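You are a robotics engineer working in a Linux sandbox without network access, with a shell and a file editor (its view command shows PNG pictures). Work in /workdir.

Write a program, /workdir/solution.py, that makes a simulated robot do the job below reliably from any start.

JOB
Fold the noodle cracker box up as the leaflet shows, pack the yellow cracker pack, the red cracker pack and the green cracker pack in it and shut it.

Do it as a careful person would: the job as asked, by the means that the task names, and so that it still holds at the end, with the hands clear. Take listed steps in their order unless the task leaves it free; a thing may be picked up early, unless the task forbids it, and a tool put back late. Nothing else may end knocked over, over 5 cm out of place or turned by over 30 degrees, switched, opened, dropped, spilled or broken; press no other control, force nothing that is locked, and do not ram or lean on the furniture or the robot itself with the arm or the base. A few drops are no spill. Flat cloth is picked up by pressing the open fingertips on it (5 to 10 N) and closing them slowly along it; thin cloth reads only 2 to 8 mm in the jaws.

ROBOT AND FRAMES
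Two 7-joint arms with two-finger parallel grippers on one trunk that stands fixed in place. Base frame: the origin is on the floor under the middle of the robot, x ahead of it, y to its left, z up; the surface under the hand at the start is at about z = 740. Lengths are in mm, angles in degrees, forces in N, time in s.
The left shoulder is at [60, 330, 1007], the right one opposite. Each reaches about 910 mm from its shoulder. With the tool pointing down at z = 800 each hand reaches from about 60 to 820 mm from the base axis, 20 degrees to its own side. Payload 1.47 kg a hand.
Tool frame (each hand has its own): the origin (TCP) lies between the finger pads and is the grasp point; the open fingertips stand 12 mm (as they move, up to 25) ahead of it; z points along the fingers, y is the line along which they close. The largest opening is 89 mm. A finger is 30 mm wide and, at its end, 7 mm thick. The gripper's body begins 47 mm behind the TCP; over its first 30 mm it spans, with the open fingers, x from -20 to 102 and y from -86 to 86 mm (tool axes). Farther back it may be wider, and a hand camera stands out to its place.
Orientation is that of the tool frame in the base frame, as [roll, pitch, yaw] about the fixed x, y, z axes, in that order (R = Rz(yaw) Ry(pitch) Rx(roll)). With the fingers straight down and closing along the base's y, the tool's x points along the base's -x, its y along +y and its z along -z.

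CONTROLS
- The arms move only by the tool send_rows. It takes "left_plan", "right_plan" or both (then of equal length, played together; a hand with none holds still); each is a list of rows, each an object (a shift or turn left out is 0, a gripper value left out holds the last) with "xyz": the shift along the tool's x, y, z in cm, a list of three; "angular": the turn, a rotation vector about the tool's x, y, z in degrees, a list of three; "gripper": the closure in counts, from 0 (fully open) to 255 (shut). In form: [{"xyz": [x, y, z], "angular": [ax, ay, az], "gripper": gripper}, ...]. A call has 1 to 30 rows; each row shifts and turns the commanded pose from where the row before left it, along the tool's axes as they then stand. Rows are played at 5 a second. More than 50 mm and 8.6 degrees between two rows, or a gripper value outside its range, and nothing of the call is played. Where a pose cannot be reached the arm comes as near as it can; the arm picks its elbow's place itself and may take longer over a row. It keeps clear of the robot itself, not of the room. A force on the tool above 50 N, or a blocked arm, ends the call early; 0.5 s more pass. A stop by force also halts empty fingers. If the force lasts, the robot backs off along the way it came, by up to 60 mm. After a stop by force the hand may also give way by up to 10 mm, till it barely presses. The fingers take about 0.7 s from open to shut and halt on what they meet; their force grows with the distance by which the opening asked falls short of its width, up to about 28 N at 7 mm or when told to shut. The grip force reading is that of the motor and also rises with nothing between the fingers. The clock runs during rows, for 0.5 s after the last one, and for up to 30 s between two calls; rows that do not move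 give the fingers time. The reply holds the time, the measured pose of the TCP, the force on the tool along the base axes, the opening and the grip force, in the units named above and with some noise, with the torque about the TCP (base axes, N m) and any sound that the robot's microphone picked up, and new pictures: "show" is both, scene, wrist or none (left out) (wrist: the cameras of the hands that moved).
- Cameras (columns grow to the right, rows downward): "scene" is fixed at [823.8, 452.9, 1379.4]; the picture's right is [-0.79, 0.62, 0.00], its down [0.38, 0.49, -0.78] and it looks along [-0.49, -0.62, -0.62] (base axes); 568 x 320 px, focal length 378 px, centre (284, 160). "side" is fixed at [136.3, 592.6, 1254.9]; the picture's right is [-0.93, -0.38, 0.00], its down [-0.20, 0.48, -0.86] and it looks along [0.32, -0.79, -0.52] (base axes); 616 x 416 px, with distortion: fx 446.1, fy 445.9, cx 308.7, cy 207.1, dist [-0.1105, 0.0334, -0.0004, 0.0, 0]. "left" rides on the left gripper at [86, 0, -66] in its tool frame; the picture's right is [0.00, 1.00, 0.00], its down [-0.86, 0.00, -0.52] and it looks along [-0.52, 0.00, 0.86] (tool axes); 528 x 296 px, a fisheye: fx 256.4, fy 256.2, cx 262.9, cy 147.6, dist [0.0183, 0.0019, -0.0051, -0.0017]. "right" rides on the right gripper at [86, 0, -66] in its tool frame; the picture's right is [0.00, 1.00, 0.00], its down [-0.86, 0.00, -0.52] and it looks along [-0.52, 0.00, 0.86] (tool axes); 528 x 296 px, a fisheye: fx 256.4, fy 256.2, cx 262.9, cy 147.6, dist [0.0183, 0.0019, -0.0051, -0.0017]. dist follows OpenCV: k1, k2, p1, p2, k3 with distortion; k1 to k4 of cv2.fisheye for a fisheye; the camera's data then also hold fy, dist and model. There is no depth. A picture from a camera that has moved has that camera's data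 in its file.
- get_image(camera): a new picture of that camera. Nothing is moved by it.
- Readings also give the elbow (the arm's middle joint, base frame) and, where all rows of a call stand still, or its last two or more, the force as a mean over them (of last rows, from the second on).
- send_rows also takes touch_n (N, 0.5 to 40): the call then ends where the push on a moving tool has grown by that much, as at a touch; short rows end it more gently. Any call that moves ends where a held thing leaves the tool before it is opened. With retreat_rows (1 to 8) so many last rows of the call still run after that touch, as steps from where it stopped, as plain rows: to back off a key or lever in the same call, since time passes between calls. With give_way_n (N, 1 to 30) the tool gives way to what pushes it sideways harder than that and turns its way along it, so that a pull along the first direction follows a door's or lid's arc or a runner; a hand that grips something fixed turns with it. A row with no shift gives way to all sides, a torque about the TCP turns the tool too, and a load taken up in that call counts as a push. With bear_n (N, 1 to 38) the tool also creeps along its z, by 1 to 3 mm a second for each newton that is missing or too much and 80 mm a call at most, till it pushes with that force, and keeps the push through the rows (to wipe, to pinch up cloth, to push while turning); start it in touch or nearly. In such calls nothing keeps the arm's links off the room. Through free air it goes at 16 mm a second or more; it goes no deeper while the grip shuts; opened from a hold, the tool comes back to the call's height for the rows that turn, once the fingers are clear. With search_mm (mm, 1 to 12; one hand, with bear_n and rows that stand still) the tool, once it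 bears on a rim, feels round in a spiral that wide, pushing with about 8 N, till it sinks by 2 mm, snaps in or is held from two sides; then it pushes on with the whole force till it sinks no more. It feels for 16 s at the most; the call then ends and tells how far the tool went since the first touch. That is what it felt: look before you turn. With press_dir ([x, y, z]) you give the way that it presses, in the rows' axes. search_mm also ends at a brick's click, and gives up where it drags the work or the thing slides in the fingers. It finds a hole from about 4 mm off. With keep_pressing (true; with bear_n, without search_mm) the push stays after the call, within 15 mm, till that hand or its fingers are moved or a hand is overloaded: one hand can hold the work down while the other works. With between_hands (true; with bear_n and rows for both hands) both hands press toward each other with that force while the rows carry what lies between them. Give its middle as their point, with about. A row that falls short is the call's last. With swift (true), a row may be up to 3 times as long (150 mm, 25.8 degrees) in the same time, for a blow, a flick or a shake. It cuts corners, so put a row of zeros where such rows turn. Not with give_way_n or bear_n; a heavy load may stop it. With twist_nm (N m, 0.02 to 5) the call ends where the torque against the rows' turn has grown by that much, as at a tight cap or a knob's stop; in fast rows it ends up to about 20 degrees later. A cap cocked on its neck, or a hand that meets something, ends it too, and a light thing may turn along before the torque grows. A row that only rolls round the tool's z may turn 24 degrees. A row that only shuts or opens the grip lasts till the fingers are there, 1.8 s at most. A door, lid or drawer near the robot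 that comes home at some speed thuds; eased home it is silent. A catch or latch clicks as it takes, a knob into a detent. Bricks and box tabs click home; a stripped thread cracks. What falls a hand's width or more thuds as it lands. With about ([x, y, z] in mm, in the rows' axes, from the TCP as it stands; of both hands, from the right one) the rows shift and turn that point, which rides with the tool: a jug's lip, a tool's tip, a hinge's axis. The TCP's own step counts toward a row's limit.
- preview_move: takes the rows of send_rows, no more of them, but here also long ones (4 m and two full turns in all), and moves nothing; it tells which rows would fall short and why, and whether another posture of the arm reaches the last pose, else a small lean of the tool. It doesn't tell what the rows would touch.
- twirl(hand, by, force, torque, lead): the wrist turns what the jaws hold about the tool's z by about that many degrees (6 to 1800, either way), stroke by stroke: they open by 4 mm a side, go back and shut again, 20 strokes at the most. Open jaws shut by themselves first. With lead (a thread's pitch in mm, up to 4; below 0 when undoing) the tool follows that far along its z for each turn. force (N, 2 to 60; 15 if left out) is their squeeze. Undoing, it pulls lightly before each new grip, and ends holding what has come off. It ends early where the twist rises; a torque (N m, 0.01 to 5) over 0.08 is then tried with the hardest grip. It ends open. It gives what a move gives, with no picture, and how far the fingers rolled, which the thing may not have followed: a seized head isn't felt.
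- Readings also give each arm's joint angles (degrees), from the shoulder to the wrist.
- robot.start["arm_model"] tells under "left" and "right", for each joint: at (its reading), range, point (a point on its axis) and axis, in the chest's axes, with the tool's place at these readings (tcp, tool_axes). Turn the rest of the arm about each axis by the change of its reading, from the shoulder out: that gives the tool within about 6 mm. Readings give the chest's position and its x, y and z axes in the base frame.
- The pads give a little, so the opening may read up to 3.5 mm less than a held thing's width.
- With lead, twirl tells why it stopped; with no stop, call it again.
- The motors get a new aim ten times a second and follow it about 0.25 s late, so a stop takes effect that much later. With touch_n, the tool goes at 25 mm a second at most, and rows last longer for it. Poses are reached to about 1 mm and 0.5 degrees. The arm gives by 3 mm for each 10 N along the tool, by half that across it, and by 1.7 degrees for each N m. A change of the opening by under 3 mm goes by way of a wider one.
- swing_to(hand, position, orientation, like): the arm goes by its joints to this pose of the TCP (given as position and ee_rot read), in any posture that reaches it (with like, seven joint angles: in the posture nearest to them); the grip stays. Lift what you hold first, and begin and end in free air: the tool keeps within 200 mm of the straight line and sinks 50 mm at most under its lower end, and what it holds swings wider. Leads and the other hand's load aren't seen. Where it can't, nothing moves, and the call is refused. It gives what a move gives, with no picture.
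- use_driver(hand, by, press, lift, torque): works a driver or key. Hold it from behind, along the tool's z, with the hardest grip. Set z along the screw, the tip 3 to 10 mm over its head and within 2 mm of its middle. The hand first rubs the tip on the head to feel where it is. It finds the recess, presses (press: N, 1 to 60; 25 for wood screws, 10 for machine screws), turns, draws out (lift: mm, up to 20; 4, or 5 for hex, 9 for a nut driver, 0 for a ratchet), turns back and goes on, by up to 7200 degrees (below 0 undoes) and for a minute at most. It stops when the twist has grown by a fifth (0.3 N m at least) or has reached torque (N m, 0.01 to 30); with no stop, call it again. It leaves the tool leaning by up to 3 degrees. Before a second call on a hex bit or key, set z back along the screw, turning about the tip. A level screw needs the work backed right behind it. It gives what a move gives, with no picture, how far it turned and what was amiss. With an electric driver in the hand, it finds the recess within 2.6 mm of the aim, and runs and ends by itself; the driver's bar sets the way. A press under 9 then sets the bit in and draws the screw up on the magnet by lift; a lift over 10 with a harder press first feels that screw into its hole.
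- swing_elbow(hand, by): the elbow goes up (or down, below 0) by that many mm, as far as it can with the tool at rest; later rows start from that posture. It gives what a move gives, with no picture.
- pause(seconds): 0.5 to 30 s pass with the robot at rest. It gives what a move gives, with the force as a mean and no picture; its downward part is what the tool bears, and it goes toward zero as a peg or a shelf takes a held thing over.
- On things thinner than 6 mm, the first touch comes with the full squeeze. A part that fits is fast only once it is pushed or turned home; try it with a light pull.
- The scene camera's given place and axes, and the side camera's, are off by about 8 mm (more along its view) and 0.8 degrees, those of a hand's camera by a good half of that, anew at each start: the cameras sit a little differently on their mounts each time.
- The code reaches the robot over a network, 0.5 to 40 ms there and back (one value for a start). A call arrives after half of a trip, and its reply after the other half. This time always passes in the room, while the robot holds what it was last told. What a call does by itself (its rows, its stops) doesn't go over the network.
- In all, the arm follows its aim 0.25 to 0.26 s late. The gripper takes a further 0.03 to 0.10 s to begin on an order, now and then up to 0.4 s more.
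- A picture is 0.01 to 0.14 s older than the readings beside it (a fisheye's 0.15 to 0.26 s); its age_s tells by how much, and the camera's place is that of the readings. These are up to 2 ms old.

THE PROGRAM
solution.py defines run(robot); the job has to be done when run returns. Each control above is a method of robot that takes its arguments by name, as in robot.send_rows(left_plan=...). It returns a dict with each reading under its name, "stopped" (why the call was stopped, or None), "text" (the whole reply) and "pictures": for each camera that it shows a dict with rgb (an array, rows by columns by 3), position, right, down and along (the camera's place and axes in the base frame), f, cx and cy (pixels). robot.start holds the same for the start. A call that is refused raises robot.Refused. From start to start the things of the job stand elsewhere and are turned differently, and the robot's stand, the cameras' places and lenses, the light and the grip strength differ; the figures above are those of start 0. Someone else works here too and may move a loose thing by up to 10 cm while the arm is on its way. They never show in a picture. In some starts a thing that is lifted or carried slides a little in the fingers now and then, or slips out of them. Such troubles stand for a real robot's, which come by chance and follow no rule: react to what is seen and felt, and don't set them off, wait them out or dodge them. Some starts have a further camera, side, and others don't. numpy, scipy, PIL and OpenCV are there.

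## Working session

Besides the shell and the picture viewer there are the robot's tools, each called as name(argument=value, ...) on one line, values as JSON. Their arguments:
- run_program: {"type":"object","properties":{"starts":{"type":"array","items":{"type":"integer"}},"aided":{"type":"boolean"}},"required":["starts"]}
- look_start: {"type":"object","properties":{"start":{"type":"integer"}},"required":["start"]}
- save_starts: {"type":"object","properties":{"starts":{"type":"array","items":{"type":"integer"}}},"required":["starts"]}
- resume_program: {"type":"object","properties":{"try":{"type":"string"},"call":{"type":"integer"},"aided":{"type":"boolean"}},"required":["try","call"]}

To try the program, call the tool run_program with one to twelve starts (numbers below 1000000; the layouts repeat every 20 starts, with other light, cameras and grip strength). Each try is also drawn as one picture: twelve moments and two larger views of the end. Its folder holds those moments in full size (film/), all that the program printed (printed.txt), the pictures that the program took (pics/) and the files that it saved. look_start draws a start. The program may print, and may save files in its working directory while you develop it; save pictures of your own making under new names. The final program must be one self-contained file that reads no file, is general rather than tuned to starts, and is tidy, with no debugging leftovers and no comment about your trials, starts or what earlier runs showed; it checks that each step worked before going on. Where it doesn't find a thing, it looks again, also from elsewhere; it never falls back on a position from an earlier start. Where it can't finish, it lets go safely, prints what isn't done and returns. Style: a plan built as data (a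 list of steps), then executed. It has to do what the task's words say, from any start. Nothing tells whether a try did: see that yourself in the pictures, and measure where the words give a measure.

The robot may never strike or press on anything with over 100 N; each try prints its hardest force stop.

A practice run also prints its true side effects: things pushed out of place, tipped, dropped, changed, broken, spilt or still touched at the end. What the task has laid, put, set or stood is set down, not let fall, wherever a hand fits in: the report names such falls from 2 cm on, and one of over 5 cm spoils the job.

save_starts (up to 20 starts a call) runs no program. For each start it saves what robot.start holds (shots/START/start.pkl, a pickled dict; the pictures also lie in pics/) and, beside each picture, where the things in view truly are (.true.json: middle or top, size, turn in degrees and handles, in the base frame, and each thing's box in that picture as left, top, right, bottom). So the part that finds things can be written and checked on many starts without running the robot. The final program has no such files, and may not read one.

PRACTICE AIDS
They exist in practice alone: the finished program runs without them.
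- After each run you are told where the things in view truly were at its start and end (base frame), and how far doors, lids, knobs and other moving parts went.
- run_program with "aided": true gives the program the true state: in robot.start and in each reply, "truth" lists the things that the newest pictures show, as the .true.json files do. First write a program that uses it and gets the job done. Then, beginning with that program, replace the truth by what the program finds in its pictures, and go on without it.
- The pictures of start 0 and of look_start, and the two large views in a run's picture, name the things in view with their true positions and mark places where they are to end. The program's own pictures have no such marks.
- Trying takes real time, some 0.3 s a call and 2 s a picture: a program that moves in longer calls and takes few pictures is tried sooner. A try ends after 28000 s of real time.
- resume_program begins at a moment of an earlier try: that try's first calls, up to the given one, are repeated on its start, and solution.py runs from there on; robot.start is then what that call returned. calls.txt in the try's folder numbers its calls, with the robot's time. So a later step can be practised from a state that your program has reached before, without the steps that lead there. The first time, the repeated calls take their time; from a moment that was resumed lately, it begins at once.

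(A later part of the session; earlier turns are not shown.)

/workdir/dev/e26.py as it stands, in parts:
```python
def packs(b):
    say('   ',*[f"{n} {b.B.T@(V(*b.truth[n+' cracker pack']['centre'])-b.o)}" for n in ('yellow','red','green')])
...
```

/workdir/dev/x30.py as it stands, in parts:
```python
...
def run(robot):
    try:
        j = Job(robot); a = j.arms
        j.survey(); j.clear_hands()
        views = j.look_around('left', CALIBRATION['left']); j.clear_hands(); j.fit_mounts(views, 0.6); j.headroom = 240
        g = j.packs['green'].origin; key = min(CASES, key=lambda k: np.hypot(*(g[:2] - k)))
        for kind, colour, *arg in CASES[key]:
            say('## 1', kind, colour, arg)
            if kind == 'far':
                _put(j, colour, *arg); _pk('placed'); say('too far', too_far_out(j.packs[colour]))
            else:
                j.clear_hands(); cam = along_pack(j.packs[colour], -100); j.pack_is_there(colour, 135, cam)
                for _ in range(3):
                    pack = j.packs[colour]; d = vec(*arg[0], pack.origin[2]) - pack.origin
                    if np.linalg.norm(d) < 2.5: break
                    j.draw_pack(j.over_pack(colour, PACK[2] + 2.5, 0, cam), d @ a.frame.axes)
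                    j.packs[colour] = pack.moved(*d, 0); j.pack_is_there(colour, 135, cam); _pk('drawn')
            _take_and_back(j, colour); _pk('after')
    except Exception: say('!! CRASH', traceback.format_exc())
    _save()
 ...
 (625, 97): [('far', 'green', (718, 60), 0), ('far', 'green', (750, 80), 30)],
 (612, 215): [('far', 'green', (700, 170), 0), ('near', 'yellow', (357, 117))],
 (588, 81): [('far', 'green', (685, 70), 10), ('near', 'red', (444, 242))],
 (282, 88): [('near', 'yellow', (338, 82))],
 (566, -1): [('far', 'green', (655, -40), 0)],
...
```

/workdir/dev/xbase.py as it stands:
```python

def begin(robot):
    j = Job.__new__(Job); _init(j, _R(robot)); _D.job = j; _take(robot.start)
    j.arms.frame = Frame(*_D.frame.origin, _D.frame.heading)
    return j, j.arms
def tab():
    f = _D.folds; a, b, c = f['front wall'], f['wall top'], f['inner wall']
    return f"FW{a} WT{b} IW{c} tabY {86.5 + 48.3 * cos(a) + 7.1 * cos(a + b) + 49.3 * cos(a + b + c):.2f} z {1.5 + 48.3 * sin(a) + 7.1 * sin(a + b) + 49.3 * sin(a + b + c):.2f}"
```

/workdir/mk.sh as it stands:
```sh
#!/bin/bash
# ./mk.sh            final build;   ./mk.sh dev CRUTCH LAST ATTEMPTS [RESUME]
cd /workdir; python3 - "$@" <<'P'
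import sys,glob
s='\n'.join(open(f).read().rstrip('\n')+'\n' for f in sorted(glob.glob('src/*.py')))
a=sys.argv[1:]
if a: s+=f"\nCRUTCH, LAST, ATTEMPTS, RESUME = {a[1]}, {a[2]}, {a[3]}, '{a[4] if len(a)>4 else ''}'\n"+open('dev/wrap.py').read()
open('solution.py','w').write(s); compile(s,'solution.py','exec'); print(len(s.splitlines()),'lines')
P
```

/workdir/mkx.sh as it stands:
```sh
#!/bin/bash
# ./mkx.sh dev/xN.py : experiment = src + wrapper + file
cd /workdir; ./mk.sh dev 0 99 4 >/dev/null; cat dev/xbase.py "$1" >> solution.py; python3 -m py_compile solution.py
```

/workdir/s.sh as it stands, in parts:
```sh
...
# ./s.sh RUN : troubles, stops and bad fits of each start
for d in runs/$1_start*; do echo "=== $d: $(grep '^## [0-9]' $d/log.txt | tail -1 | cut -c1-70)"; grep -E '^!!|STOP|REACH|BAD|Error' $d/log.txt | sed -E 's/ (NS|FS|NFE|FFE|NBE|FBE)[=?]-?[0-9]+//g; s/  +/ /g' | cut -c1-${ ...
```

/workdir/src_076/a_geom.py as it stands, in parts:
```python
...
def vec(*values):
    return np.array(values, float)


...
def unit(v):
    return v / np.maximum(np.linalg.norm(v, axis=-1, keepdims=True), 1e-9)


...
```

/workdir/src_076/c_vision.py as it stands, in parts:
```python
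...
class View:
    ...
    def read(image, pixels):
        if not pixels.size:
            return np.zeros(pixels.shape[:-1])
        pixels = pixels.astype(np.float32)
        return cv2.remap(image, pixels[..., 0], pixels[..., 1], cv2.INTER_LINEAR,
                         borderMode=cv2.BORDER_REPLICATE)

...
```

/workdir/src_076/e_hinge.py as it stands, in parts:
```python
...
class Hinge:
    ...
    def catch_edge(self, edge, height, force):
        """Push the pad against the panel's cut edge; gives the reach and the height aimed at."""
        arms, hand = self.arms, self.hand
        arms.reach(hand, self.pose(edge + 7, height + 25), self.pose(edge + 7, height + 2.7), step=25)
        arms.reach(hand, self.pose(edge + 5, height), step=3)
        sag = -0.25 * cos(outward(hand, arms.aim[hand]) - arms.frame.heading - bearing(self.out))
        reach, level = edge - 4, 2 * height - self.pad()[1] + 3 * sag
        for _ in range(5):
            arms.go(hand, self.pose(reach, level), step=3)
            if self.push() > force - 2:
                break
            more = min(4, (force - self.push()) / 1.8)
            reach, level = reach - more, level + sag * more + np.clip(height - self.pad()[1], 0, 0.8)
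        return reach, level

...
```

run_program(starts=[16,0,7,15,13,18], aided=true)

```text
start 16: the program ran to its end; ended at 259 s after 191 calls; force stops 0; side effects: none; picture: runs/079_start16/film.png
truly, at the start (base frame, mm): noodle cracker box middle [454.0, -158.0, 741.0], turned -159.0 degrees; yellow cracker pack middle [389.0, 67.0, 750.0], turned -162.0 degrees; noodle cracker box inside top [455.0, -160.0, 743.0], turned -159.0 degrees; red cracker pack middle [371.0, 185.0, 750.0], turned 14.0 degrees; green cracker pack middle [663.0, 72.0, 750.0], turned -121.0 degrees; box leaflet middle [764.0, -267.0, 873.0], turned -81.0 degrees; noodle cracker box lid middle [531.0, -361.0, 741.0], turned to 0.0 degrees (shut 90.0, open 0.0); noodle cracker box left lid wing middle [640.0, -323.0, 741.0], turned to 0.0 degrees (shut 90.0, open 0.0); noodle cracker box back wall middle [493.0, -262.0, 741.0], turned to -0.0 degrees (shut 90.0, open 0.0); noodle cracker box left back ear middle [611.0, -218.0, 741.0], turned to 0.0 degrees (shut 90.0, open 0.0); noodle cracker box lid flap middle [566.0, -456.0, 741.0], turned to 0.0 degrees (shut 90.0, open 0.0); noodle cracker box right lid wing middle [423.0, -405.0, 741.0], turned to 0.0 degrees (shut 90.0, open 0.0); noodle cracker box right back ear middle [376.0, -306.0, 741.0], turned to 0.0 degrees (shut 90.0, open 0.0); noodle cracker box left side middle [572.0, -114.0, 741.0], turned to 0.0 degrees (shut 90.0, open 0.0); bamboo slat middle [405.0, 292.0, 756.0], turned 0.0 degrees; bamboo slat middle [405.0, 346.0, 756.0], turned 0.0 degrees
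truly, at the end (base frame, mm): noodle cracker box middle [454.0, -158.0, 741.0], turned -159.0 degrees; yellow cracker pack middle [389.0, 67.0, 750.0], turned -162.0 degrees; noodle cracker box inside top [455.0, -160.0, 743.0], turned -159.0 degrees; red cracker pack middle [371.0, 185.0, 750.0], turned 14.0 degrees; green cracker pack middle [672.0, 105.0, 750.0], turned -109.0 degrees; noodle cracker box wall top middle [406.0, -29.0, 741.0], turned to -0.0 degrees (shut 90.0, open 0.0); noodle cracker box lid middle [531.0, -361.0, 741.0], turned to 0.0 degrees (shut 90.0, open 0.0); noodle cracker box front wall middle [415.0, -55.0, 741.0], turned to -0.0 degrees (shut 90.0, open 0.0); noodle cracker box inner wall middle [396.0, -4.0, 741.0], turned to -0.0 degrees (shut 90.0, open 0.0); noodle cracker box right lid wing middle [423.0, -405.0, 741.0], turned to 0.0 degrees (shut 90.0, open 0.0); noodle cracker box lid flap middle [566.0, -456.0, 741.0], turned to 0.0 degrees (shut 90.0, open 0.0); noodle cracker box back wall middle [493.0, -262.0, 741.0], turned to -0.0 degrees (shut 90.0, open 0.0); noodle cracker box left front ear middle [532.0, -9.0, 741.0], turned to -0.0 degrees (shut 90.0, open 0.0); noodle cracker box right front ear middle [297.0, -97.0, 741.0], turned to -0.0 degrees (shut 90.0, open 0.0); noodle cracker box left lid wing middle [640.0, -323.0, 741.0], turned to 0.0 degrees (shut 90.0, open 0.0); noodle cracker box right back ear middle [376.0, -306.0, 741.0], turned to 0.0 degrees (shut 90.0, open 0.0)
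truly, parts that move: noodle cracker box lid turns from 90 (shut) to 0 (open) degrees: 0 at the start, 0 to 0 on the way, 0 at the end; noodle cracker box left lid wing turns from 90 (shut) to 0 (open) degrees: 0 at the start, 0 to 0 on the way, 0 at the end; noodle cracker box back wall turns from 90 (shut) to 0 (open) degrees: -0 at the start, -0 to -0 on the way, -0 at the end; noodle cracker box left back ear turns from 90 (shut) to 0 (open) degrees: 0 at the start, 0 to 0 on the way, 0 at the end; noodle cracker box lid flap turns from 90 (shut) to 0 (open) degrees: 0 at the start, 0 to 0 on the way, 0 at the end; noodle cracker box right lid wing turns from 90 (shut) to 0 (open) degrees: 0 at the start, 0 to 0 on the way, 0 at the end; noodle cracker box right back ear turns from 90 (shut) to 0 (open) degrees: 0 at the start, 0 to 0 on the way, 0 at the end; noodle cracker box left side turns from 90 (shut) to 0 (open) degrees: 0 at the start, 0 to 0 on the way, 0 at the end

start 0: the program ran to its end; ended at 67 s after 41 calls; force stops 0; side effects: none; picture: runs/079_start0/film.png
truly, at the start (base frame, mm): noodle cracker box middle [450.0, -268.0, 741.0], turned 148.0 degrees; yellow cracker pack middle [365.0, 56.0, 750.0], turned -15.0 degrees; noodle cracker box inside top [449.0, -269.0, 743.0], turned 148.0 degrees; red cracker pack middle [417.0, 181.0, 750.0], turned 22.0 degrees; green cracker pack middle [625.0, 97.0, 750.0], turned -157.0 degrees; noodle cracker box right front ear middle [403.0, -106.0, 741.0], turned to -0.0 degrees (shut 90.0, open 0.0); noodle cracker box front wall middle [508.0, -174.0, 741.0], turned to -0.0 degrees (shut 90.0, open 0.0); noodle cracker box right side middle [343.0, -201.0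, 741.0], turned to 0.0 degrees (shut 90.0, open 0.0); noodle cracker box wall top middle [523.0, -150.0, 741.0], turned to -0.0 degrees (shut 90.0, open 0.0); noodle cracker box inner wall middle [537.0, -128.0, 741.0], turned to -0.0 degrees (shut 90.0, open 0.0); bamboo slat middle [405.0, 292.0, 756.0], turned 0.0 degrees; noodle cracker box right back ear middle [285.0, -295.0, 741.0], turned to 0.0 degrees (shut 90.0, open 0.0); noodle cracker box back wall middle [391.0, -362.0, 741.0], turned to -0.0 degrees (shut 90.0, open 0.0); noodle cracker box left front ear middle [616.0, -239.0, 741.0], turned to -0.0 degrees (shut 90.0, open 0.0); noodle cracker box left side middle [556.0, -334.0, 741.0], turned to 0.0 degrees (shut 90.0, open 0.0); bamboo slat middle [405.0, 346.0, 756.0], turned 0.0 degrees
truly, at the end (base frame, mm): noodle cracker box middle [450.0, -268.0, 741.0], turned 148.0 degrees; yellow cracker pack middle [365.0, 56.0, 750.0], turned -15.0 degrees; noodle cracker box inside top [449.0, -269.0, 743.0], turned 148.0 degrees; red cracker pack middle [417.0, 181.0, 750.0], turned 22.0 degrees; green cracker pack middle [625.0, 97.0, 750.0], turned -157.0 degrees; noodle cracker box lid middle [335.0, -451.0, 741.0], turned to -0.0 degrees (shut 90.0, open 0.0); noodle cracker box right lid wing middle [235.0, -393.0, 741.0], turned to 0.0 degrees (shut 90.0, open 0.0); noodle cracker box lid flap middle [282.0, -537.0, 741.0], turned to 0.0 degrees (shut 90.0, open 0.0); noodle cracker box back wall middle [391.0, -362.0, 741.0], turned to -0.0 degrees (shut 90.0, open 0.0); noodle cracker box front wall middle [508.0, -174.0, 741.0], turned to -0.0 degrees (shut 90.0, open 0.0); noodle cracker box left lid wing middle [432.0, -515.0, 741.0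], turned to 0.0 degrees (shut 90.0, open 0.0); noodle cracker box wall top middle [523.0, -150.0, 741.0], turned to -0.0 degrees (shut 90.0, open 0.0); noodle cracker box right back ear middle [285.0, -295.0, 741.0], turned to 0.0 degrees (shut 90.0, open 0.0); noodle cracker box inner wall middle [537.0, -128.0, 741.0], turned to -0.0 degrees (shut 90.0, open 0.0); noodle cracker box left side middle [556.0, -334.0, 741.0], turned to 0.0 degrees (shut 90.0, open 0.0); noodle cracker box right side middle [343.0, -201.0, 741.0], turned to 0.0 degrees (shut 90.0, open 0.0)
truly, parts that move: noodle cracker box right front ear turns from 90 (shut) to 0 (open) degrees: -0 at the start, -0 to -0 on the way, -0 at the end; noodle cracker box front wall turns from 90 (shut) to 0 (open) degrees: -0 at the start, -0 to -0 on the way, -0 at the end; noodle cracker box right side turns from 90 (shut) to 0 (open) degrees: 0 at the start, 0 to 0 on the way, 0 at the end; noodle cracker box wall top turns from 90 (shut) to 0 (open) degrees: -0 at the start, -0 to -0 on the way, -0 at the end; noodle cracker box inner wall turns from 90 (shut) to 0 (open) degrees: -0 at the start, -0 to -0 on the way, -0 at the end; noodle cracker box right back ear turns from 90 (shut) to 0 (open) degrees: 0 at the start, 0 to 0 on the way, 0 at the end; noodle cracker box back wall turns from 90 (shut) to 0 (open) degrees: -0 at the start, -0 to -0 on the way, -0 at the end; noodle cracker box left front ear turns from 90 (shut) to 0 (open) degrees: -0 at the start, -0 to -0 on the way, -0 at the end

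start 7: the program ran to its end; ended at 165 s after 128 calls; force stops 0; side effects: none; picture: runs/079_start7/film.png
truly, at the start (base frame, mm): noodle cracker box middle [412.0, -139.0, 741.0], turned 169.0 degrees; yellow cracker pack middle [428.0, 85.0, 750.0], turned -17.0 degrees; noodle cracker box inside top [412.0, -141.0, 743.0], turned 169.0 degrees; red cracker pack middle [396.0, 205.0, 750.0], turned 39.0 degrees; green cracker pack middle [612.0, 215.0, 750.0], turned 131.0 degrees; bamboo slat middle [405.0, 292.0, 756.0], turned 0.0 degrees; bamboo slat middle [405.0, 346.0, 756.0], turned 0.0 degrees; dowel cap middle [550.0, 330.0, 749.0], turned 90.0 degrees; dowel cap middle [605.0, 330.0, 749.0], turned 90.0 degrees; dowel cap middle [550.0, 385.0, 749.0], turned 90.0 degrees; bamboo slat middle [405.0, 400.0, 756.0], turned 0.0 degrees; dowel cap middle [605.0, 385.0, 749.0], turned 90.0 degrees; noodle cracker box back wall middle [391.0, -248.0, 741.0], turned to -0.0 degrees (shut 90.0, open 0.0); bamboo slat middle [405.0, 454.0, 756.0], turned 0.0 degrees; noodle cracker box left back ear middle [514.0, -271.0, 741.0], turned to 0.0 degrees (shut 90.0, open 0.0); noodle cracker box left side middle [535.0, -163.0, 741.0], turned to 0.0 degrees (shut 90.0, open 0.0)
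truly, at the end (base frame, mm): noodle cracker box middle [412.0, -139.0, 741.0], turned 169.0 degrees; yellow cracker pack middle [428.0, 85.0, 750.0], turned -17.0 degrees; noodle cracker box inside top [412.0, -141.0, 743.0], turned 169.0 degrees; red cracker pack middle [396.0, 205.0, 750.0], turned 39.0 degrees; green cracker pack middle [617.0, 193.0, 750.0], turned 133.0 degrees; noodle cracker box inner wall middle [444.0, 23.0, 741.0], turned to -0.0 degrees (shut 90.0, open 0.0); noodle cracker box wall top middle [439.0, -3.0, 741.0], turned to -0.0 degrees (shut 90.0, open 0.0); noodle cracker box front wall middle [434.0, -30.0, 741.0], turned to -0.0 degrees (shut 90.0, open 0.0); noodle cracker box right front ear middle [311.0, -4.0, 741.0], turned to -0.0 degrees (shut 90.0, open 0.0); noodle cracker box left front ear middle [557.0, -53.0, 741.0], turned to -0.0 degrees (shut 90.0, open 0.0); bamboo slat middle [405.0, 292.0, 756.0], turned 0.0 degrees; noodle cracker box right side middle [289.0, -114.0, 741.0], turned to 0.0 degrees (shut 90.0, open 0.0); bamboo slat middle [405.0, 346.0, 756.0], turned 0.0 degrees; noodle cracker box lid middle [370.0, -351.0, 741.0], turned to 0.0 degrees (shut 90.0, open 0.0); noodle cracker box left side middle [535.0, -163.0, 741.0], turned to 0.0 degrees (shut 90.0, open 0.0); dowel cap middle [550.0, 330.0, 749.0], turned 90.0 degrees
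truly, parts that move: noodle cracker box back wall turns from 90 (shut) to 0 (open) degrees: -0 at the start, -0 to -0 on the way, -0 at the end; noodle cracker box left back ear turns from 90 (shut) to 0 (open) degrees: 0 at the start, 0 to 0 on the way, 0 at the end; noodle cracker box left side turns from 90 (shut) to 0 (open) degrees: 0 at the start, 0 to 0 on the way, 0 at the end; noodle cracker box right back ear turns from 90 (shut) to 0 (open) degrees: 0 at the start, 0 to 0 on the way, 0 at the end; noodle cracker box right side turns from 90 (shut) to 0 (open) degrees: 0 at the start, 0 to 0 on the way, 0 at the end; noodle cracker box lid turns from 90 (shut) to 0 (open) degrees: 0 at the start, 0 to 0 on the way, 0 at the end; noodle cracker box front wall turns from 90 (shut) to 0 (open) degrees: -0 at the start, -0 to -0 on the way, -0 at the end; noodle cracker box left lid wing turns from 90 (shut) to 0 (open) degrees: 0 at the start, 0 to 0 on the way, 0 at the end

start 15: the program ran to its end; ended at 226 s after 168 calls; force stops 0; side effects: none; picture: runs/079_start15/film.png
truly, at the start (base frame, mm): noodle cracker box middle [499.0, -191.0, 741.0], turned 173.0 degrees; yellow cracker pack middle [431.0, 118.0, 750.0], turned 27.0 degrees; noodle cracker box inside top [498.0, -192.0, 743.0], turned 173.0 degrees; red cracker pack middle [444.0, 223.0, 750.0], turned 10.0 degrees; green cracker pack middle [588.0, 81.0, 750.0], turned -61.0 degrees; bamboo slat middle [405.0, 292.0, 756.0], turned 0.0 degrees; noodle cracker box left side middle [623.0, -205.0, 741.0], turned to 0.0 degrees (shut 90.0, open 0.0); noodle cracker box left back ear middle [611.0, -315.0, 741.0], turned to 0.0 degrees (shut 90.0,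 open 0.0); noodle cracker box back wall middle [486.0, -301.0, 741.0], turned to -0.0 degrees (shut 90.0, open 0.0); dowel cap middle [550.0, 330.0, 749.0], turned 90.0 degrees; box leaflet middle [801.0, -239.0, 873.0], turned -93.0 degrees; bamboo slat middle [405.0, 346.0, 756.0], turned 0.0 degrees; dowel cap middle [605.0, 330.0, 749.0], turned 90.0 degrees; dowel cap middle [550.0, 385.0, 749.0], turned 90.0 degrees; noodle cracker box left front ear middle [636.0, -93.0, 741.0], turned to -0.0 degrees (shut 90.0, open 0.0); noodle cracker box front wall middle [511.0, -81.0, 741.0], turned to -0.0 degrees (shut 90.0, open 0.0)
truly, at the end (base frame, mm): noodle cracker box middle [499.0, -191.0, 741.0], turned 173.0 degrees; yellow cracker pack middle [431.0, 118.0, 750.0], turned 27.0 degrees; noodle cracker box inside top [498.0, -192.0, 743.0], turned 173.0 degrees; red cracker pack middle [446.0, 237.0, 750.0], turned 10.0 degrees; green cracker pack middle [588.0, 112.0, 750.0], turned -51.0 degrees; noodle cracker box wall top middle [515.0, -53.0, 741.0], turned to -0.0 degrees (shut 90.0, open 0.0); noodle cracker box front wall middle [511.0, -81.0, 741.0], turned to -0.0 degrees (shut 90.0, open 0.0); noodle cracker box lid middle [474.0, -406.0, 741.0], turned to 0.0 degrees (shut 90.0, open 0.0); noodle cracker box inner wall middle [518.0, -27.0, 741.0], turned to -0.0 degrees (shut 90.0, open 0.0); noodle cracker box right lid wing middle [358.0, -395.0, 741.0], turned to 0.0 degrees (shut 90.0, open 0.0); noodle cracker box lid flap middle [462.0, -506.0, 741.0], turned to 0.0 degrees (shut 90.0, open 0.0); noodle cracker box back wall middle [486.0, -301.0, 741.0], turned to -0.0 degrees (shut 90.0, open 0.0); noodle cracker box left front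 ear middle [636.0, -93.0, 741.0], turned to -0.0 degrees (shut 90.0, open 0.0); noodle cracker box right front ear middle [387.0, -65.0, 741.0], turned to -0.0 degrees (shut 90.0, open 0.0); noodle cracker box left lid wing middle [588.0, -422.0, 741.0], turned to 0.0 degrees (shut 90.0, open 0.0); noodle cracker box right back ear middle [361.0, -286.0, 741.0], turned to 0.0 degrees (shut 90.0, open 0.0)
truly, parts that move: noodle cracker box left side turns from 90 (shut) to 0 (open) degrees: 0 at the start, 0 to 0 on the way, 0 at the end; noodle cracker box left back ear turns from 90 (shut) to 0 (open) degrees: 0 at the start, 0 to 0 on the way, 0 at the end; noodle cracker box back wall turns from 90 (shut) to 0 (open) degrees: -0 at the start, -0 to -0 on the way, -0 at the end; noodle cracker box left front ear turns from 90 (shut) to 0 (open) degrees: -0 at the start, -0 to -0 on the way, -0 at the end; noodle cracker box front wall turns from 90 (shut) to 0 (open) degrees: -0 at the start, -0 to -0 on the way, -0 at the end; noodle cracker box left lid wing turns from 90 (shut) to 0 (open) degrees: 0 at the start, 0 to 0 on the way, 0 at the end; noodle cracker box lid turns from 90 (shut) to 0 (open) degrees: 0 at the start, 0 to 0 on the way, 0 at the end; noodle cracker box wall top turns from 90 (shut) to 0 (open) degrees: -0 at the start, -0 to -0 on the way, -0 at the end

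start 13: the program ran to its end; ended at 83 s after 60 calls; force stops 0; side effects: none; picture: runs/079_start13/film.png
truly, at the start (base frame, mm): noodle cracker box middle [404.0, -216.0, 741.0], turned -158.0 degrees; yellow cracker pack middle [351.0, 81.0, 750.0], turned 90.0 degrees; noodle cracker box inside top [404.0, -217.0, 743.0], turned -158.0 degrees; red cracker pack middle [474.0, 85.0, 750.0], turned -102.0 degrees; green cracker pack middle [282.0, 88.0, 750.0], turned -91.0 degrees; noodle cracker box back wall middle [446.0, -318.0, 741.0], turned to -0.0 degrees (shut 90.0, open 0.0); noodle cracker box front wall middle [362.0, -113.0, 741.0], turned to -0.0 degrees (shut 90.0, open 0.0); noodle cracker box left side middle [520.0, -168.0, 741.0], turned to 0.0 degrees (shut 90.0, open 0.0); noodle cracker box right side middle [288.0, -264.0, 741.0], turned to 0.0 degrees (shut 90.0, open 0.0); noodle cracker box wall top middle [351.0, -88.0, 741.0], turned to -0.0 degrees (shut 90.0, open 0.0); noodle cracker box left back ear middle [562.0, -270.0, 741.0], turned to 0.0 degrees (shut 90.0, open 0.0); noodle cracker box left front ear middle [477.0, -64.0, 741.0], turned to -0.0 degrees (shut 90.0, open 0.0); noodle cracker box inner wall middle [341.0, -63.0, 741.0], turned to -0.0 degrees (shut 90.0, open 0.0); noodle cracker box right back ear middle [330.0, -366.0, 741.0], turned to 0.0 degrees (shut 90.0, open 0.0); noodle cracker box right front ear middle [245.0, -160.0, 741.0], turned to -0.0 degrees (shut 90.0, open 0.0); bamboo slat middle [405.0, 192.0, 756.0], turned 0.0 degrees
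truly, at the end (base frame, mm): noodle cracker box middle [404.0, -216.0, 741.0], turned -158.0 degrees; yellow cracker pack middle [398.0, 98.0, 750.0], turned 92.0 degrees; noodle cracker box inside top [404.0, -217.0, 743.0], turned -158.0 degrees; red cracker pack middle [474.0, 85.0, 750.0], turned -102.0 degrees; green cracker pack middle [282.0, 88.0, 750.0], turned -91.0 degrees; bamboo slat middle [405.0, 192.0, 756.0], turned 0.0 degrees; bamboo slat middle [405.0, 246.0, 756.0], turned 0.0 degrees; noodle cracker box inner wall middle [341.0, -63.0, 741.0], turned to -0.0 degrees (shut 90.0, open 0.0); noodle cracker box left front ear middle [477.0, -64.0, 741.0], turned to -0.0 degrees (shut 90.0, open 0.0); noodle cracker box wall top middle [351.0, -88.0, 741.0], turned to -0.0 degrees (shut 90.0, open 0.0); dowel cap middle [550.0, 230.0, 749.0], turned 90.0 degrees; bamboo slat middle [405.0, 300.0, 756.0], turned 0.0 degrees; noodle cracker box front wall middle [362.0, -113.0, 741.0], turned to -0.0 degrees (shut 90.0, open 0.0); dowel cap middle [550.0, 285.0, 749.0], turned 90.0 degrees; dowel cap middle [605.0, 230.0, 749.0], turned 90.0 degrees; bamboo slat middle [405.0, 354.0, 756.0], turned 0.0 degrees
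truly, parts that move: noodle cracker box back wall turns from 90 (shut) to 0 (open) degrees: -0 at the start, -0 to -0 on the way, -0 at the end; noodle cracker box front wall turns from 90 (shut) to 0 (open) degrees: -0 at the start, -0 to -0 on the way, -0 at the end; noodle cracker box left side turns from 90 (shut) to 0 (open) degrees: 0 at the start, 0 to 0 on the way, 0 at the end; noodle cracker box right side turns from 90 (shut) to 0 (open) degrees: 0 at the start, 0 to 0 on the way, 0 at the end; noodle cracker box wall top turns from 90 (shut) to 0 (open) degrees: -0 at the start, -0 to -0 on the way, -0 at the end; noodle cracker box left back ear turns from 90 (shut) to 0 (open) degrees: 0 at the start, 0 to 0 on the way, 0 at the end; noodle cracker box left front ear turns from 90 (shut) to 0 (open) degrees: -0 at the start, -0 to -0 on the way, -0 at the end; noodle cracker box inner wall turns from 90 (shut) to 0 (open) degrees: -0 at the start, -0 to -0 on the way, -0 at the end

start 18: the program ran to its end; ended at 70 s after 37 calls; force stops 0; side effects: none; picture: runs/079_start18/film.png
truly, at the start (base frame, mm): noodle cracker box middle [442.0, -292.0, 741.0], turned 148.0 degrees; yellow cracker pack middle [344.0, 33.0, 750.0], turned 25.0 degrees; noodle cracker box inside top [441.0, -293.0, 743.0], turned 148.0 degrees; red cracker pack middle [386.0, 220.0, 750.0], turned 4.0 degrees; green cracker pack middle [566.0, -1.0, 750.0], turned -86.0 degrees; noodle cracker box left back ear middle [490.0, -451.0, 741.0], turned to 0.0 degrees (shut 90.0, open 0.0); noodle cracker box back wall middle [383.0, -386.0, 741.0], turned to -0.0 degrees (shut 90.0, open 0.0); noodle cracker box left side middle [549.0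, -358.0, 741.0], turned to 0.0 degrees (shut 90.0, open 0.0); noodle cracker box left lid wing middle [425.0, -539.0, 741.0], turned to 0.0 degrees (shut 90.0, open 0.0); noodle cracker box lid middle [328.0, -476.0, 741.0], turned to -0.0 degrees (shut 90.0, open 0.0); noodle cracker box left front ear middle [608.0, -262.0, 741.0], turned to -0.0 degrees (shut 90.0, open 0.0); noodle cracker box front wall middle [500.0, -197.0, 741.0], turned to -0.0 degrees (shut 90.0, open 0.0); noodle cracker box right back ear middle [277.0, -319.0, 741.0], turned to 0.0 degrees (shut 90.0, open 0.0); noodle cracker box right side middle [335.0, -226.0, 741.0], turned to 0.0 degrees (shut 90.0, open 0.0); noodle cracker box wall top middle [514.0, -174.0, 741.0], turned to -0.0 degrees (shut 90.0, open 0.0); noodle cracker box right lid wing middle [228.0, -417.0, 741.0], turned to 0.0 degrees (shut 90.0, open 0.0)
truly, at the end (base frame, mm): noodle cracker box middle [442.0, -292.0, 741.0], turned 148.0 degrees; yellow cracker pack middle [344.0, 33.0, 750.0], turned 25.0 degrees; noodle cracker box inside top [441.0, -293.0, 743.0], turned 148.0 degrees; red cracker pack middle [386.0, 220.0, 750.0], turned 4.0 degrees; green cracker pack middle [566.0, -1.0, 750.0], turned -86.0 degrees; noodle cracker box lid middle [328.0, -476.0, 741.0], turned to -0.0 degrees (shut 90.0, open 0.0); noodle cracker box right lid wing middle [228.0, -417.0, 741.0], turned to 0.0 degrees (shut 90.0, open 0.0); noodle cracker box lid flap middle [275.0, -562.0, 741.0], turned to 0.0 degrees (shut 90.0, open 0.0); noodle cracker box back wall middle [383.0, -386.0, 741.0], turned to -0.0 degrees (shut 90.0, open 0.0); noodle cracker box left lid wing middle [425.0, -539.0, 741.0], turned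 to 0.0 degrees (shut 90.0, open 0.0); noodle cracker box right back ear middle [277.0, -319.0, 741.0], turned to 0.0 degrees (shut 90.0, open 0.0); noodle cracker box front wall middle [500.0, -197.0, 741.0], turned to -0.0 degrees (shut 90.0, open 0.0); noodle cracker box right side middle [335.0, -226.0, 741.0], turned to 0.0 degrees (shut 90.0, open 0.0); noodle cracker box left back ear middle [490.0, -451.0, 741.0], turned to 0.0 degrees (shut 90.0, open 0.0); noodle cracker box wall top middle [514.0, -174.0, 741.0], turned to -0.0 degrees (shut 90.0, open 0.0); noodle cracker box right front ear middle [394.0, -130.0, 741.0], turned to -0.0 degrees (shut 90.0, open 0.0)
truly, parts that move: noodle cracker box left back ear turns from 90 (shut) to 0 (open) degrees: 0 at the start, 0 to 0 on the way, 0 at the end; noodle cracker box back wall turns from 90 (shut) to 0 (open) degrees: -0 at the start, -0 to -0 on the way, -0 at the end; noodle cracker box left side turns from 90 (shut) to 0 (open) degrees: 0 at the start, 0 to 0 on the way, 0 at the end; noodle cracker box left lid wing turns from 90 (shut) to 0 (open) degrees: 0 at the start, 0 to 0 on the way, 0 at the end; noodle cracker box lid turns from 90 (shut) to 0 (open) degrees: -0 at the start, -0 to -0 on the way, -0 at the end; noodle cracker box left front ear turns from 90 (shut) to 0 (open) degrees: -0 at the start, -0 to -0 on the way, -0 at the end; noodle cracker box front wall turns from 90 (shut) to 0 (open) degrees: -0 at the start, -0 to -0 on the way, -0 at the end; noodle cracker box right back ear turns from 90 (shut) to 0 (open) degrees: 0 at the start, 0 to 0 on the way, 0 at the end
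```

```bash
cd /workdir; for s in 16 0 7 15 13 18; do echo "=== $s"; grep -E '^##|^!!|^PK|^TAKEN|^TORQUE|too far|STOP|REACH|BAD|Error|Trouble|OutOf|line [0-9]+, in' runs/079_start$s/log.txt | sed -E 's/array//g; s/  +/ /g' | cut -c1-210; done
```

```text
=== 16
## 1 far green [(743, 71), 10]
 73 100 withdraw:1162 L[350.1 111.9 70.3] F[-0.7 -0.1 0.6] w57 box[-1.4 0.9]0 REACH left row 1 (row 1: the arm is stretched; short by 35.0 mm and 0.0 degrees)
 74 101 withdraw:1162 L[349.4 113. 80.8] F[ 0.9 -0.8 -0.5] w57 box[-1.4 0.9]0 REACH left row 1 (row 1: the arm is stretched; short by 21.0 mm and 0.0 degrees)
PK placed {'yellow': (([389., 67., 740.]), -162, 0), 'red': (([371., 185., 740.]), 14, 0), 'green': (([743., 70., 740.]), -110, 0)}
too far 47.9745446318326
TAKEN [670.9 97.7 751. ] (np.float64(-109.6969301416035), ([-0., -0.]))
PK after {'yellow': (([389., 67., 740.]), -162, 0), 'red': (([371., 185., 740.]), 14, 0), 'green': (([671., 97., 740.]), -110, 0)}
## 1 far green [(762, 72), 0]
141 189 withdraw:1162 L[365.9 107.9 91.3] F[ 0.2 -0.8 -0.1] w57 box[-1.2 0.7]0 REACH left row 1 (row 1: the arm is stretched; short by 12.0 mm and 0.0 degrees)
142 191 withdraw:1162 L[365. 108.7 104.3] F[ 1.1 -0.2 0.1] w57 box[-1.2 0.7]0 REACH left row 1 (row 1: the arm is stretched; short by 25.0 mm and 0.0 degrees)
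PK placed {'yellow': (([389., 67., 740.]), -162, 0), 'red': (([371., 185., 740.]), 14, 0), 'green': (([762., 71., 740.]), -110, 0)}
too far 65.94977816847802
TAKEN [672. 105. 751.] (np.float64(-109.18321209417117), ([-0., -0.]))
PK after {'yellow': (([389., 67., 740.]), -162, 0), 'red': (([371., 185., 740.]), 14, 0), 'green': (([672., 105., 740.]), -109, 0)}
=== 0
 41 67 look_around:1114 L[ 1.2 37.5 183.3] F[ 0.6 -0.4 0.3] w0 box[ 1.5 -0.1]-0 REACH left row 7 (row 7: the arm is stretched; short by 4.0 mm and 4.0 degrees)
!! CRASH Traceback (most recent call last):
 File "solution.py", line 2003, in run
 File "solution.py", line 1114, in look_around
 File "solution.py", line 789, in travel
 File "solution.py", line 771, in go
 File "solution.py", line 761, in move
 raise OutOfReach('a pose is out of reach')
<run_path>.OutOfReach: a pose is out of reach
=== 7
## 1 far green [(700, 170), 0]
PK placed {'yellow': (([428., 85., 740.]), -17, 0), 'red': (([396., 205., 740.]), 39, 0), 'green': (([700., 172., 740.]), 132, 0)}
too far 56.25238633668175
TAKEN [615.5 191.1 751. ] (np.float64(-47.42715409741024), ([-0., -0.]))
PK after {'yellow': (([428., 85., 740.]), -17, 0), 'red': (([396., 205., 740.]), 39, 0), 'green': (([617., 193., 740.]), 133, 0)}
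## 1 near yellow [(357, 117)]
!! CRASH Traceback (most recent call last):
 File "solution.py", line 2014, in run
 File "solution.py", line 1585, in draw_pack
 File "solution.py", line 823, in drag
 File "solution.py", line 1865, in call
 File "solution.py", line 680, in call
 raise Trouble(f'the robot refused a move: {refusal}') from None
<run_path>.Trouble: the robot refused a move: the rows must be a list of 1 to 30 entries
=== 15
## 1 far green [(685, 70), 10]
PK placed {'yellow': (([431., 118., 740.]), 27, 0), 'red': (([444., 223., 740.]), 10, 0), 'green': (([686., 71., 740.]), -51, 0)}
too far 78.14604511229072
TAKEN [587.2 112. 751. ] (np.float64(-51.02344485512448), ([-0., -0.]))
PK after {'yellow': (([431., 118., 740.]), 27, 0), 'red': (([444., 223., 740.]), 10, 0), 'green': (([588., 112., 740.]), -51, 0)}
## 1 near red [(444, 242)]
PK drawn {'yellow': (([431., 118., 740.]), 27, 0), 'red': (([445., 238., 740.]), 11, 0), 'green': (([588., 112., 740.]), -51, 0)}
PK drawn {'yellow': (([431., 118., 740.]), 27, 0), 'red': (([445., 238., 740.]), 11, 0), 'green': (([588., 112., 740.]), -51, 0)}
PK drawn {'yellow': (([431., 118., 740.]), 27, 0), 'red': (([446., 238., 740.]), 11, 0), 'green': (([588., 112., 740.]), -51, 0)}
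TAKEN [446.7 238.5 751. ] (np.float64(-169.15194052316596), ([-0., -0.]))
PK after {'yellow': (([431., 118., 740.]), 27, 0), 'red': (([446., 237., 740.]), 10, 0), 'green': (([588., 112., 740.]), -51, 0)}
=== 13
## 1 near yellow [(338, 82)]
PK drawn {'yellow': (([398., 98., 740.]), 92, 0), 'red': (([474., 85., 740.]), -102, 0), 'green': (([282., 88., 740.]), -91, 0)}
!! CRASH Traceback (most recent call last):
 File "solution.py", line 2014, in run
 File "solution.py", line 1585, in draw_pack
 File "solution.py", line 823, in drag
 File "solution.py", line 1865, in call
 File "solution.py", line 680, in call
 raise Trouble(f'the robot refused a move: {refusal}') from None
<run_path>.Trouble: the robot refused a move: the rows must be a list of 1 to 30 entries
=== 18
 37 70 look_around:1114 L[-28.6 23. 199.1] F[-0.9 0.6 0.5] w0 box[ 0.7 -1.1]-0 REACH left row 1 (row 1: the arm is stretched; short by 4.0 mm and 4.0 degrees)
!! CRASH Traceback (most recent call last):
 File "solution.py", line 2003, in run
 File "solution.py", line 1114, in look_around
 File "solution.py", line 789, in travel
 File "solution.py", line 771, in go
 File "solution.py", line 761, in move
 raise OutOfReach('a pose is out of reach')
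<run_path>.OutOfReach: a pose is out of reach
```

```bash
cd /workdir; python3 - <<'P'
s=open('dev/x30.py').read()
s=s.replace("for _ in range(3):\n                    pack = j.packs[colour]; d = vec(*arg[0], pack.origin[2]) - pack.origin","for _ in range(5):\n                    pack = j.packs[colour]; d = vec(*arg[0], pack.origin[2]) - pack.origin; d = unit(d) * min(np.linalg.norm(d), 40)")
s=s.replace("[('far', 'green', (700, 170), 0), ('near', 'yellow', (357, 117))]","[('near', 'yellow', (357, 117))]")
s=s.replace("[('near', 'yellow', (338, 82))]","[('near', 'yellow', (338, 82)), ('near', 'yellow', (412, 90))]")
open('dev/x30.py','w').write(s)
P
./mkx.sh dev/x30.py
```

```text
(no output)
```

run_program(starts=[7,13], aided=true)

```text
start 7: the program ran to its end; ended at 162 s after 127 calls; force stops 0; side effects: none; picture: runs/080_start7/film.png
truly, at the start (base frame, mm): noodle cracker box middle [412.0, -139.0, 741.0], turned 169.0 degrees; yellow cracker pack middle [428.0, 85.0, 750.0], turned -17.0 degrees; noodle cracker box inside top [412.0, -141.0, 743.0], turned 169.0 degrees; red cracker pack middle [396.0, 205.0, 750.0], turned 39.0 degrees; green cracker pack middle [612.0, 215.0, 750.0], turned 131.0 degrees; bamboo slat middle [405.0, 292.0, 756.0], turned 0.0 degrees; bamboo slat middle [405.0, 346.0, 756.0], turned 0.0 degrees; dowel cap middle [550.0, 330.0, 749.0], turned 90.0 degrees; dowel cap middle [605.0, 330.0, 749.0], turned 90.0 degrees; dowel cap middle [550.0, 385.0, 749.0], turned 90.0 degrees; bamboo slat middle [405.0, 400.0, 756.0], turned 0.0 degrees; dowel cap middle [605.0, 385.0, 749.0], turned 90.0 degrees; noodle cracker box back wall middle [391.0, -248.0, 741.0], turned to -0.0 degrees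 (shut 90.0, open 0.0); bamboo slat middle [405.0, 454.0, 756.0], turned 0.0 degrees; noodle cracker box left back ear middle [514.0, -271.0, 741.0], turned to 0.0 degrees (shut 90.0, open 0.0); noodle cracker box left side middle [535.0, -163.0, 741.0], turned to 0.0 degrees (shut 90.0, open 0.0)
truly, at the end (base frame, mm): noodle cracker box middle [412.0, -140.0, 742.0], turned 169.0 degrees; yellow cracker pack middle [355.0, 97.0, 751.0], turned -16.0 degrees; noodle cracker box inside top [412.0, -141.0, 743.0], turned 169.0 degrees; red cracker pack middle [396.0, 205.0, 750.0], turned 39.0 degrees; green cracker pack middle [612.0, 215.0, 750.0], turned 131.0 degrees; noodle cracker box wall top middle [439.0, -4.0, 742.0], turned to -0.0 degrees (shut 90.0, open 0.0); noodle cracker box front wall middle [434.0, -31.0, 742.0], turned to 0.0 degrees (shut 90.0, open 0.0); noodle cracker box lid middle [370.0, -352.0, 741.0], turned to -0.0 degrees (shut 90.0, open 0.0); noodle cracker box inner wall middle [444.0, 22.0, 742.0], turned to -0.0 degrees (shut 90.0, open 0.0); noodle cracker box right lid wing middle [256.0, -332.0, 741.0], turned to 0.0 degrees (shut 90.0, open 0.0); noodle cracker box lid flap middle [351.0, -451.0, 741.0], turned to -0.0 degrees (shut 90.0, open 0.0); noodle cracker box back wall middle [391.0, -248.0, 741.0], turned to 0.0 degrees (shut 90.0, open 0.0); noodle cracker box right front ear middle [311.0, -5.0, 742.0], turned to 0.0 degrees (shut 90.0, open 0.0); noodle cracker box left front ear middle [557.0, -54.0, 742.0], turned to 0.0 degrees (shut 90.0, open 0.0); noodle cracker box left lid wing middle [483.0, -377.0, 741.0], turned to 0.0 degrees (shut 90.0, open 0.0); noodle cracker box right back ear middle [268.0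, -223.0, 741.0], turned to 0.0 degrees (shut 90.0, open 0.0)
truly, parts that move: noodle cracker box back wall turns from 90 (shut) to 0 (open) degrees: -0 at the start, -0 to -0 on the way, 0 at the end; noodle cracker box left back ear turns from 90 (shut) to 0 (open) degrees: 0 at the start, 0 to 0 on the way, 0 at the end; noodle cracker box left side turns from 90 (shut) to 0 (open) degrees: 0 at the start, 0 to 0 on the way, 0 at the end; noodle cracker box right back ear turns from 90 (shut) to 0 (open) degrees: 0 at the start, 0 to 0 on the way, 0 at the end; noodle cracker box right side turns from 90 (shut) to 0 (open) degrees: 0 at the start, 0 to 0 on the way, 0 at the end; noodle cracker box lid turns from 90 (shut) to 0 (open) degrees: 0 at the start, 0 to 0 on the way, -0 at the end; noodle cracker box front wall turns from 90 (shut) to 0 (open) degrees: -0 at the start, -0 to -0 on the way, 0 at the end; noodle cracker box left lid wing turns from 90 (shut) to 0 (open) degrees: 0 at the start, 0 to 0 on the way, 0 at the end

start 13: the program ran to its end; ended at 201 s after 145 calls; force stops 0; side effects: none; picture: runs/080_start13/film.png
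truly, at the start (base frame, mm): noodle cracker box middle [404.0, -216.0, 741.0], turned -158.0 degrees; yellow cracker pack middle [351.0, 81.0, 750.0], turned 90.0 degrees; noodle cracker box inside top [404.0, -217.0, 743.0], turned -158.0 degrees; red cracker pack middle [474.0, 85.0, 750.0], turned -102.0 degrees; green cracker pack middle [282.0, 88.0, 750.0], turned -91.0 degrees; noodle cracker box back wall middle [446.0, -318.0, 741.0], turned to -0.0 degrees (shut 90.0, open 0.0); noodle cracker box front wall middle [362.0, -113.0, 741.0], turned to -0.0 degrees (shut 90.0, open 0.0); noodle cracker box left side middle [520.0, -168.0, 741.0], turned to 0.0 degrees (shut 90.0, open 0.0); noodle cracker box right side middle [288.0, -264.0, 741.0], turned to 0.0 degrees (shut 90.0, open 0.0); noodle cracker box wall top middle [351.0, -88.0, 741.0], turned to -0.0 degrees (shut 90.0, open 0.0); noodle cracker box left back ear middle [562.0, -270.0, 741.0], turned to 0.0 degrees (shut 90.0, open 0.0); noodle cracker box left front ear middle [477.0, -64.0, 741.0], turned to -0.0 degrees (shut 90.0, open 0.0); noodle cracker box inner wall middle [341.0, -63.0, 741.0], turned to -0.0 degrees (shut 90.0, open 0.0); noodle cracker box right back ear middle [330.0, -366.0, 741.0], turned to 0.0 degrees (shut 90.0, open 0.0); noodle cracker box right front ear middle [245.0, -160.0, 741.0], turned to -0.0 degrees (shut 90.0, open 0.0); bamboo slat middle [405.0, 192.0, 756.0], turned 0.0 degrees
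truly, at the end (base frame, mm): noodle cracker box middle [404.0, -216.0, 741.0], turned -158.0 degrees; yellow cracker pack middle [414.0, 89.0, 750.0], turned 93.0 degrees; noodle cracker box inside top [404.0, -217.0, 743.0], turned -158.0 degrees; red cracker pack middle [484.0, 86.0, 750.0], turned -94.0 degrees; green cracker pack middle [282.0, 87.0, 750.0], turned -91.0 degrees; noodle cracker box wall top middle [351.0, -88.0, 741.0], turned to -0.0 degrees (shut 90.0, open 0.0); noodle cracker box front wall middle [362.0, -113.0, 741.0], turned to -0.0 degrees (shut 90.0, open 0.0); noodle cracker box lid middle [486.0, -416.0, 741.0], turned to 0.0 degrees (shut 90.0, open 0.0); noodle cracker box inner wall middle [341.0, -63.0, 741.0], turned to -0.0 degrees (shut 90.0, open 0.0); noodle cracker box right lid wing middle [381.0, -463.0, 741.0], turned to 0.0 degrees (shut 90.0, open 0.0); noodle cracker box lid flap middle [525.0, -509.0, 741.0], turned to 0.0 degrees (shut 90.0, open 0.0); noodle cracker box back wall middle [446.0, -318.0, 741.0], turned to -0.0 degrees (shut 90.0, open 0.0); noodle cracker box right front ear middle [245.0, -160.0, 741.0], turned to -0.0 degrees (shut 90.0, open 0.0); noodle cracker box left front ear middle [477.0, -64.0, 741.0], turned to -0.0 degrees (shut 90.0, open 0.0); noodle cracker box left lid wing middle [594.0, -374.0, 741.0], turned to 0.0 degrees (shut 90.0, open 0.0); noodle cracker box right back ear middle [330.0, -366.0, 741.0], turned to 0.0 degrees (shut 90.0, open 0.0)
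truly, parts that move: noodle cracker box back wall turns from 90 (shut) to 0 (open) degrees: -0 at the start, -0 to -0 on the way, -0 at the end; noodle cracker box front wall turns from 90 (shut) to 0 (open) degrees: -0 at the start, -0 to -0 on the way, -0 at the end; noodle cracker box left side turns from 90 (shut) to 0 (open) degrees: 0 at the start, 0 to 0 on the way, 0 at the end; noodle cracker box right side turns from 90 (shut) to 0 (open) degrees: 0 at the start, 0 to 0 on the way, 0 at the end; noodle cracker box wall top turns from 90 (shut) to 0 (open) degrees: -0 at the start, -0 to -0 on the way, -0 at the end; noodle cracker box left back ear turns from 90 (shut) to 0 (open) degrees: 0 at the start, 0 to 0 on the way, 0 at the end; noodle cracker box left front ear turns from 90 (shut) to 0 (open) degrees: -0 at the start, -0 to -0 on the way, -0 at the end; noodle cracker box inner wall turns from 90 (shut) to 0 (open) degrees: -0 at the start, -0 to -0 on the way, -0 at the end
```

```bash
cd /workdir; for s in 7 13; do echo "=== $s"; grep -E '^##|^!!|^PK|^TAKEN|^TORQUE|too far|STOP|REACH|BAD|Error|Trouble|OutOf|line [0-9]+, in' runs/080_start$s/log.txt | sed -E 's/array//g; s/  +/ /g' | cut -c1-210; done
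```

```text
=== 7
## 1 near yellow [(357, 117)]
PK drawn {'yellow': (([393., 101., 740.]), -17, 0), 'red': (([396., 205., 740.]), 39, 0), 'green': (([612., 215., 740.]), 131, 0)}
PK drawn {'yellow': (([361., 117., 740.]), -17, 0), 'red': (([396., 205., 740.]), 39, 0), 'green': (([612., 215., 740.]), 131, 0)}
PK drawn {'yellow': (([359., 117., 740.]), -17, 0), 'red': (([396., 205., 740.]), 39, 0), 'green': (([612., 215., 740.]), 131, 0)}
 96 128 straddle_pa:1593 L[-101.3 241.1 20.3] F[-0. 0.1 -0.1] w62 box[-0.5 1.4]-0 STOP row 2 (left hand): the force on the tool changed by as much
TORQUE x100 [3.9 0.7 0. ] force [-0. 0.1 -0.1]
TAKEN [353.6 99.5 751. ] (np.float64(-16.376519017810672), ([-0., -0.]))
PK after {'yellow': (([355., 97., 741.]), -16, 3), 'red': (([396., 205., 740.]), 39, 0), 'green': (([612., 215., 740.]), 131, 0)}
=== 13
## 1 near yellow [(338, 82)]
PK drawn {'yellow': (([340., 81., 740.]), 90, 0), 'red': (([474., 85., 740.]), -102, 0), 'green': (([282., 88., 740.]), -91, 0)}
 70 98 straddle_pa:1593 L[ 53.6 299.5 20.1] F[1.2 0.2 2. ] w62 box[ 1.1 -0.3]-0 STOP row 2 (left hand): the force on the tool changed by as much
TORQUE x100 [ 0.4 6.3 -4. ] force [1.2 0.2 2. ]
TAKEN [357.6 81. 751. ] (np.float64(-89.41007628589769), ([-0., -0.]))
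 96 131 set_down:1640 L[ 69.4 291.3 10.9] F[-0.7 -0.1 1.3] w52 box[0.6 0.1]-0 STOP row 4 (left hand): the force on the tool changed by as much
PK after {'yellow': (([358., 79., 740.]), 91, 0), 'red': (([474., 85., 740.]), -102, 0), 'green': (([282., 87., 740.]), -91, 0)}
## 1 near yellow [(412, 90)]
PK drawn {'yellow': (([425., 73., 740.]), 93, 0), 'red': (([484., 86., 740.]), -94, 0), 'green': (([282., 87., 740.]), -91, 0)}
PK drawn {'yellow': (([414., 88., 740.]), 93, 0), 'red': (([484., 86., 740.]), -94, 0), 'green': (([282., 87., 740.]), -91, 0)}
TAKEN [413. 88.4 751. ] (np.float64(-88.11689822204022), ([-0., -0.]))
PK after {'yellow': (([414., 89., 740.]), 93, 0), 'red': (([484., 86., 740.]), -94, 0), 'green': (([282., 87., 740.]), -91, 0)}
```

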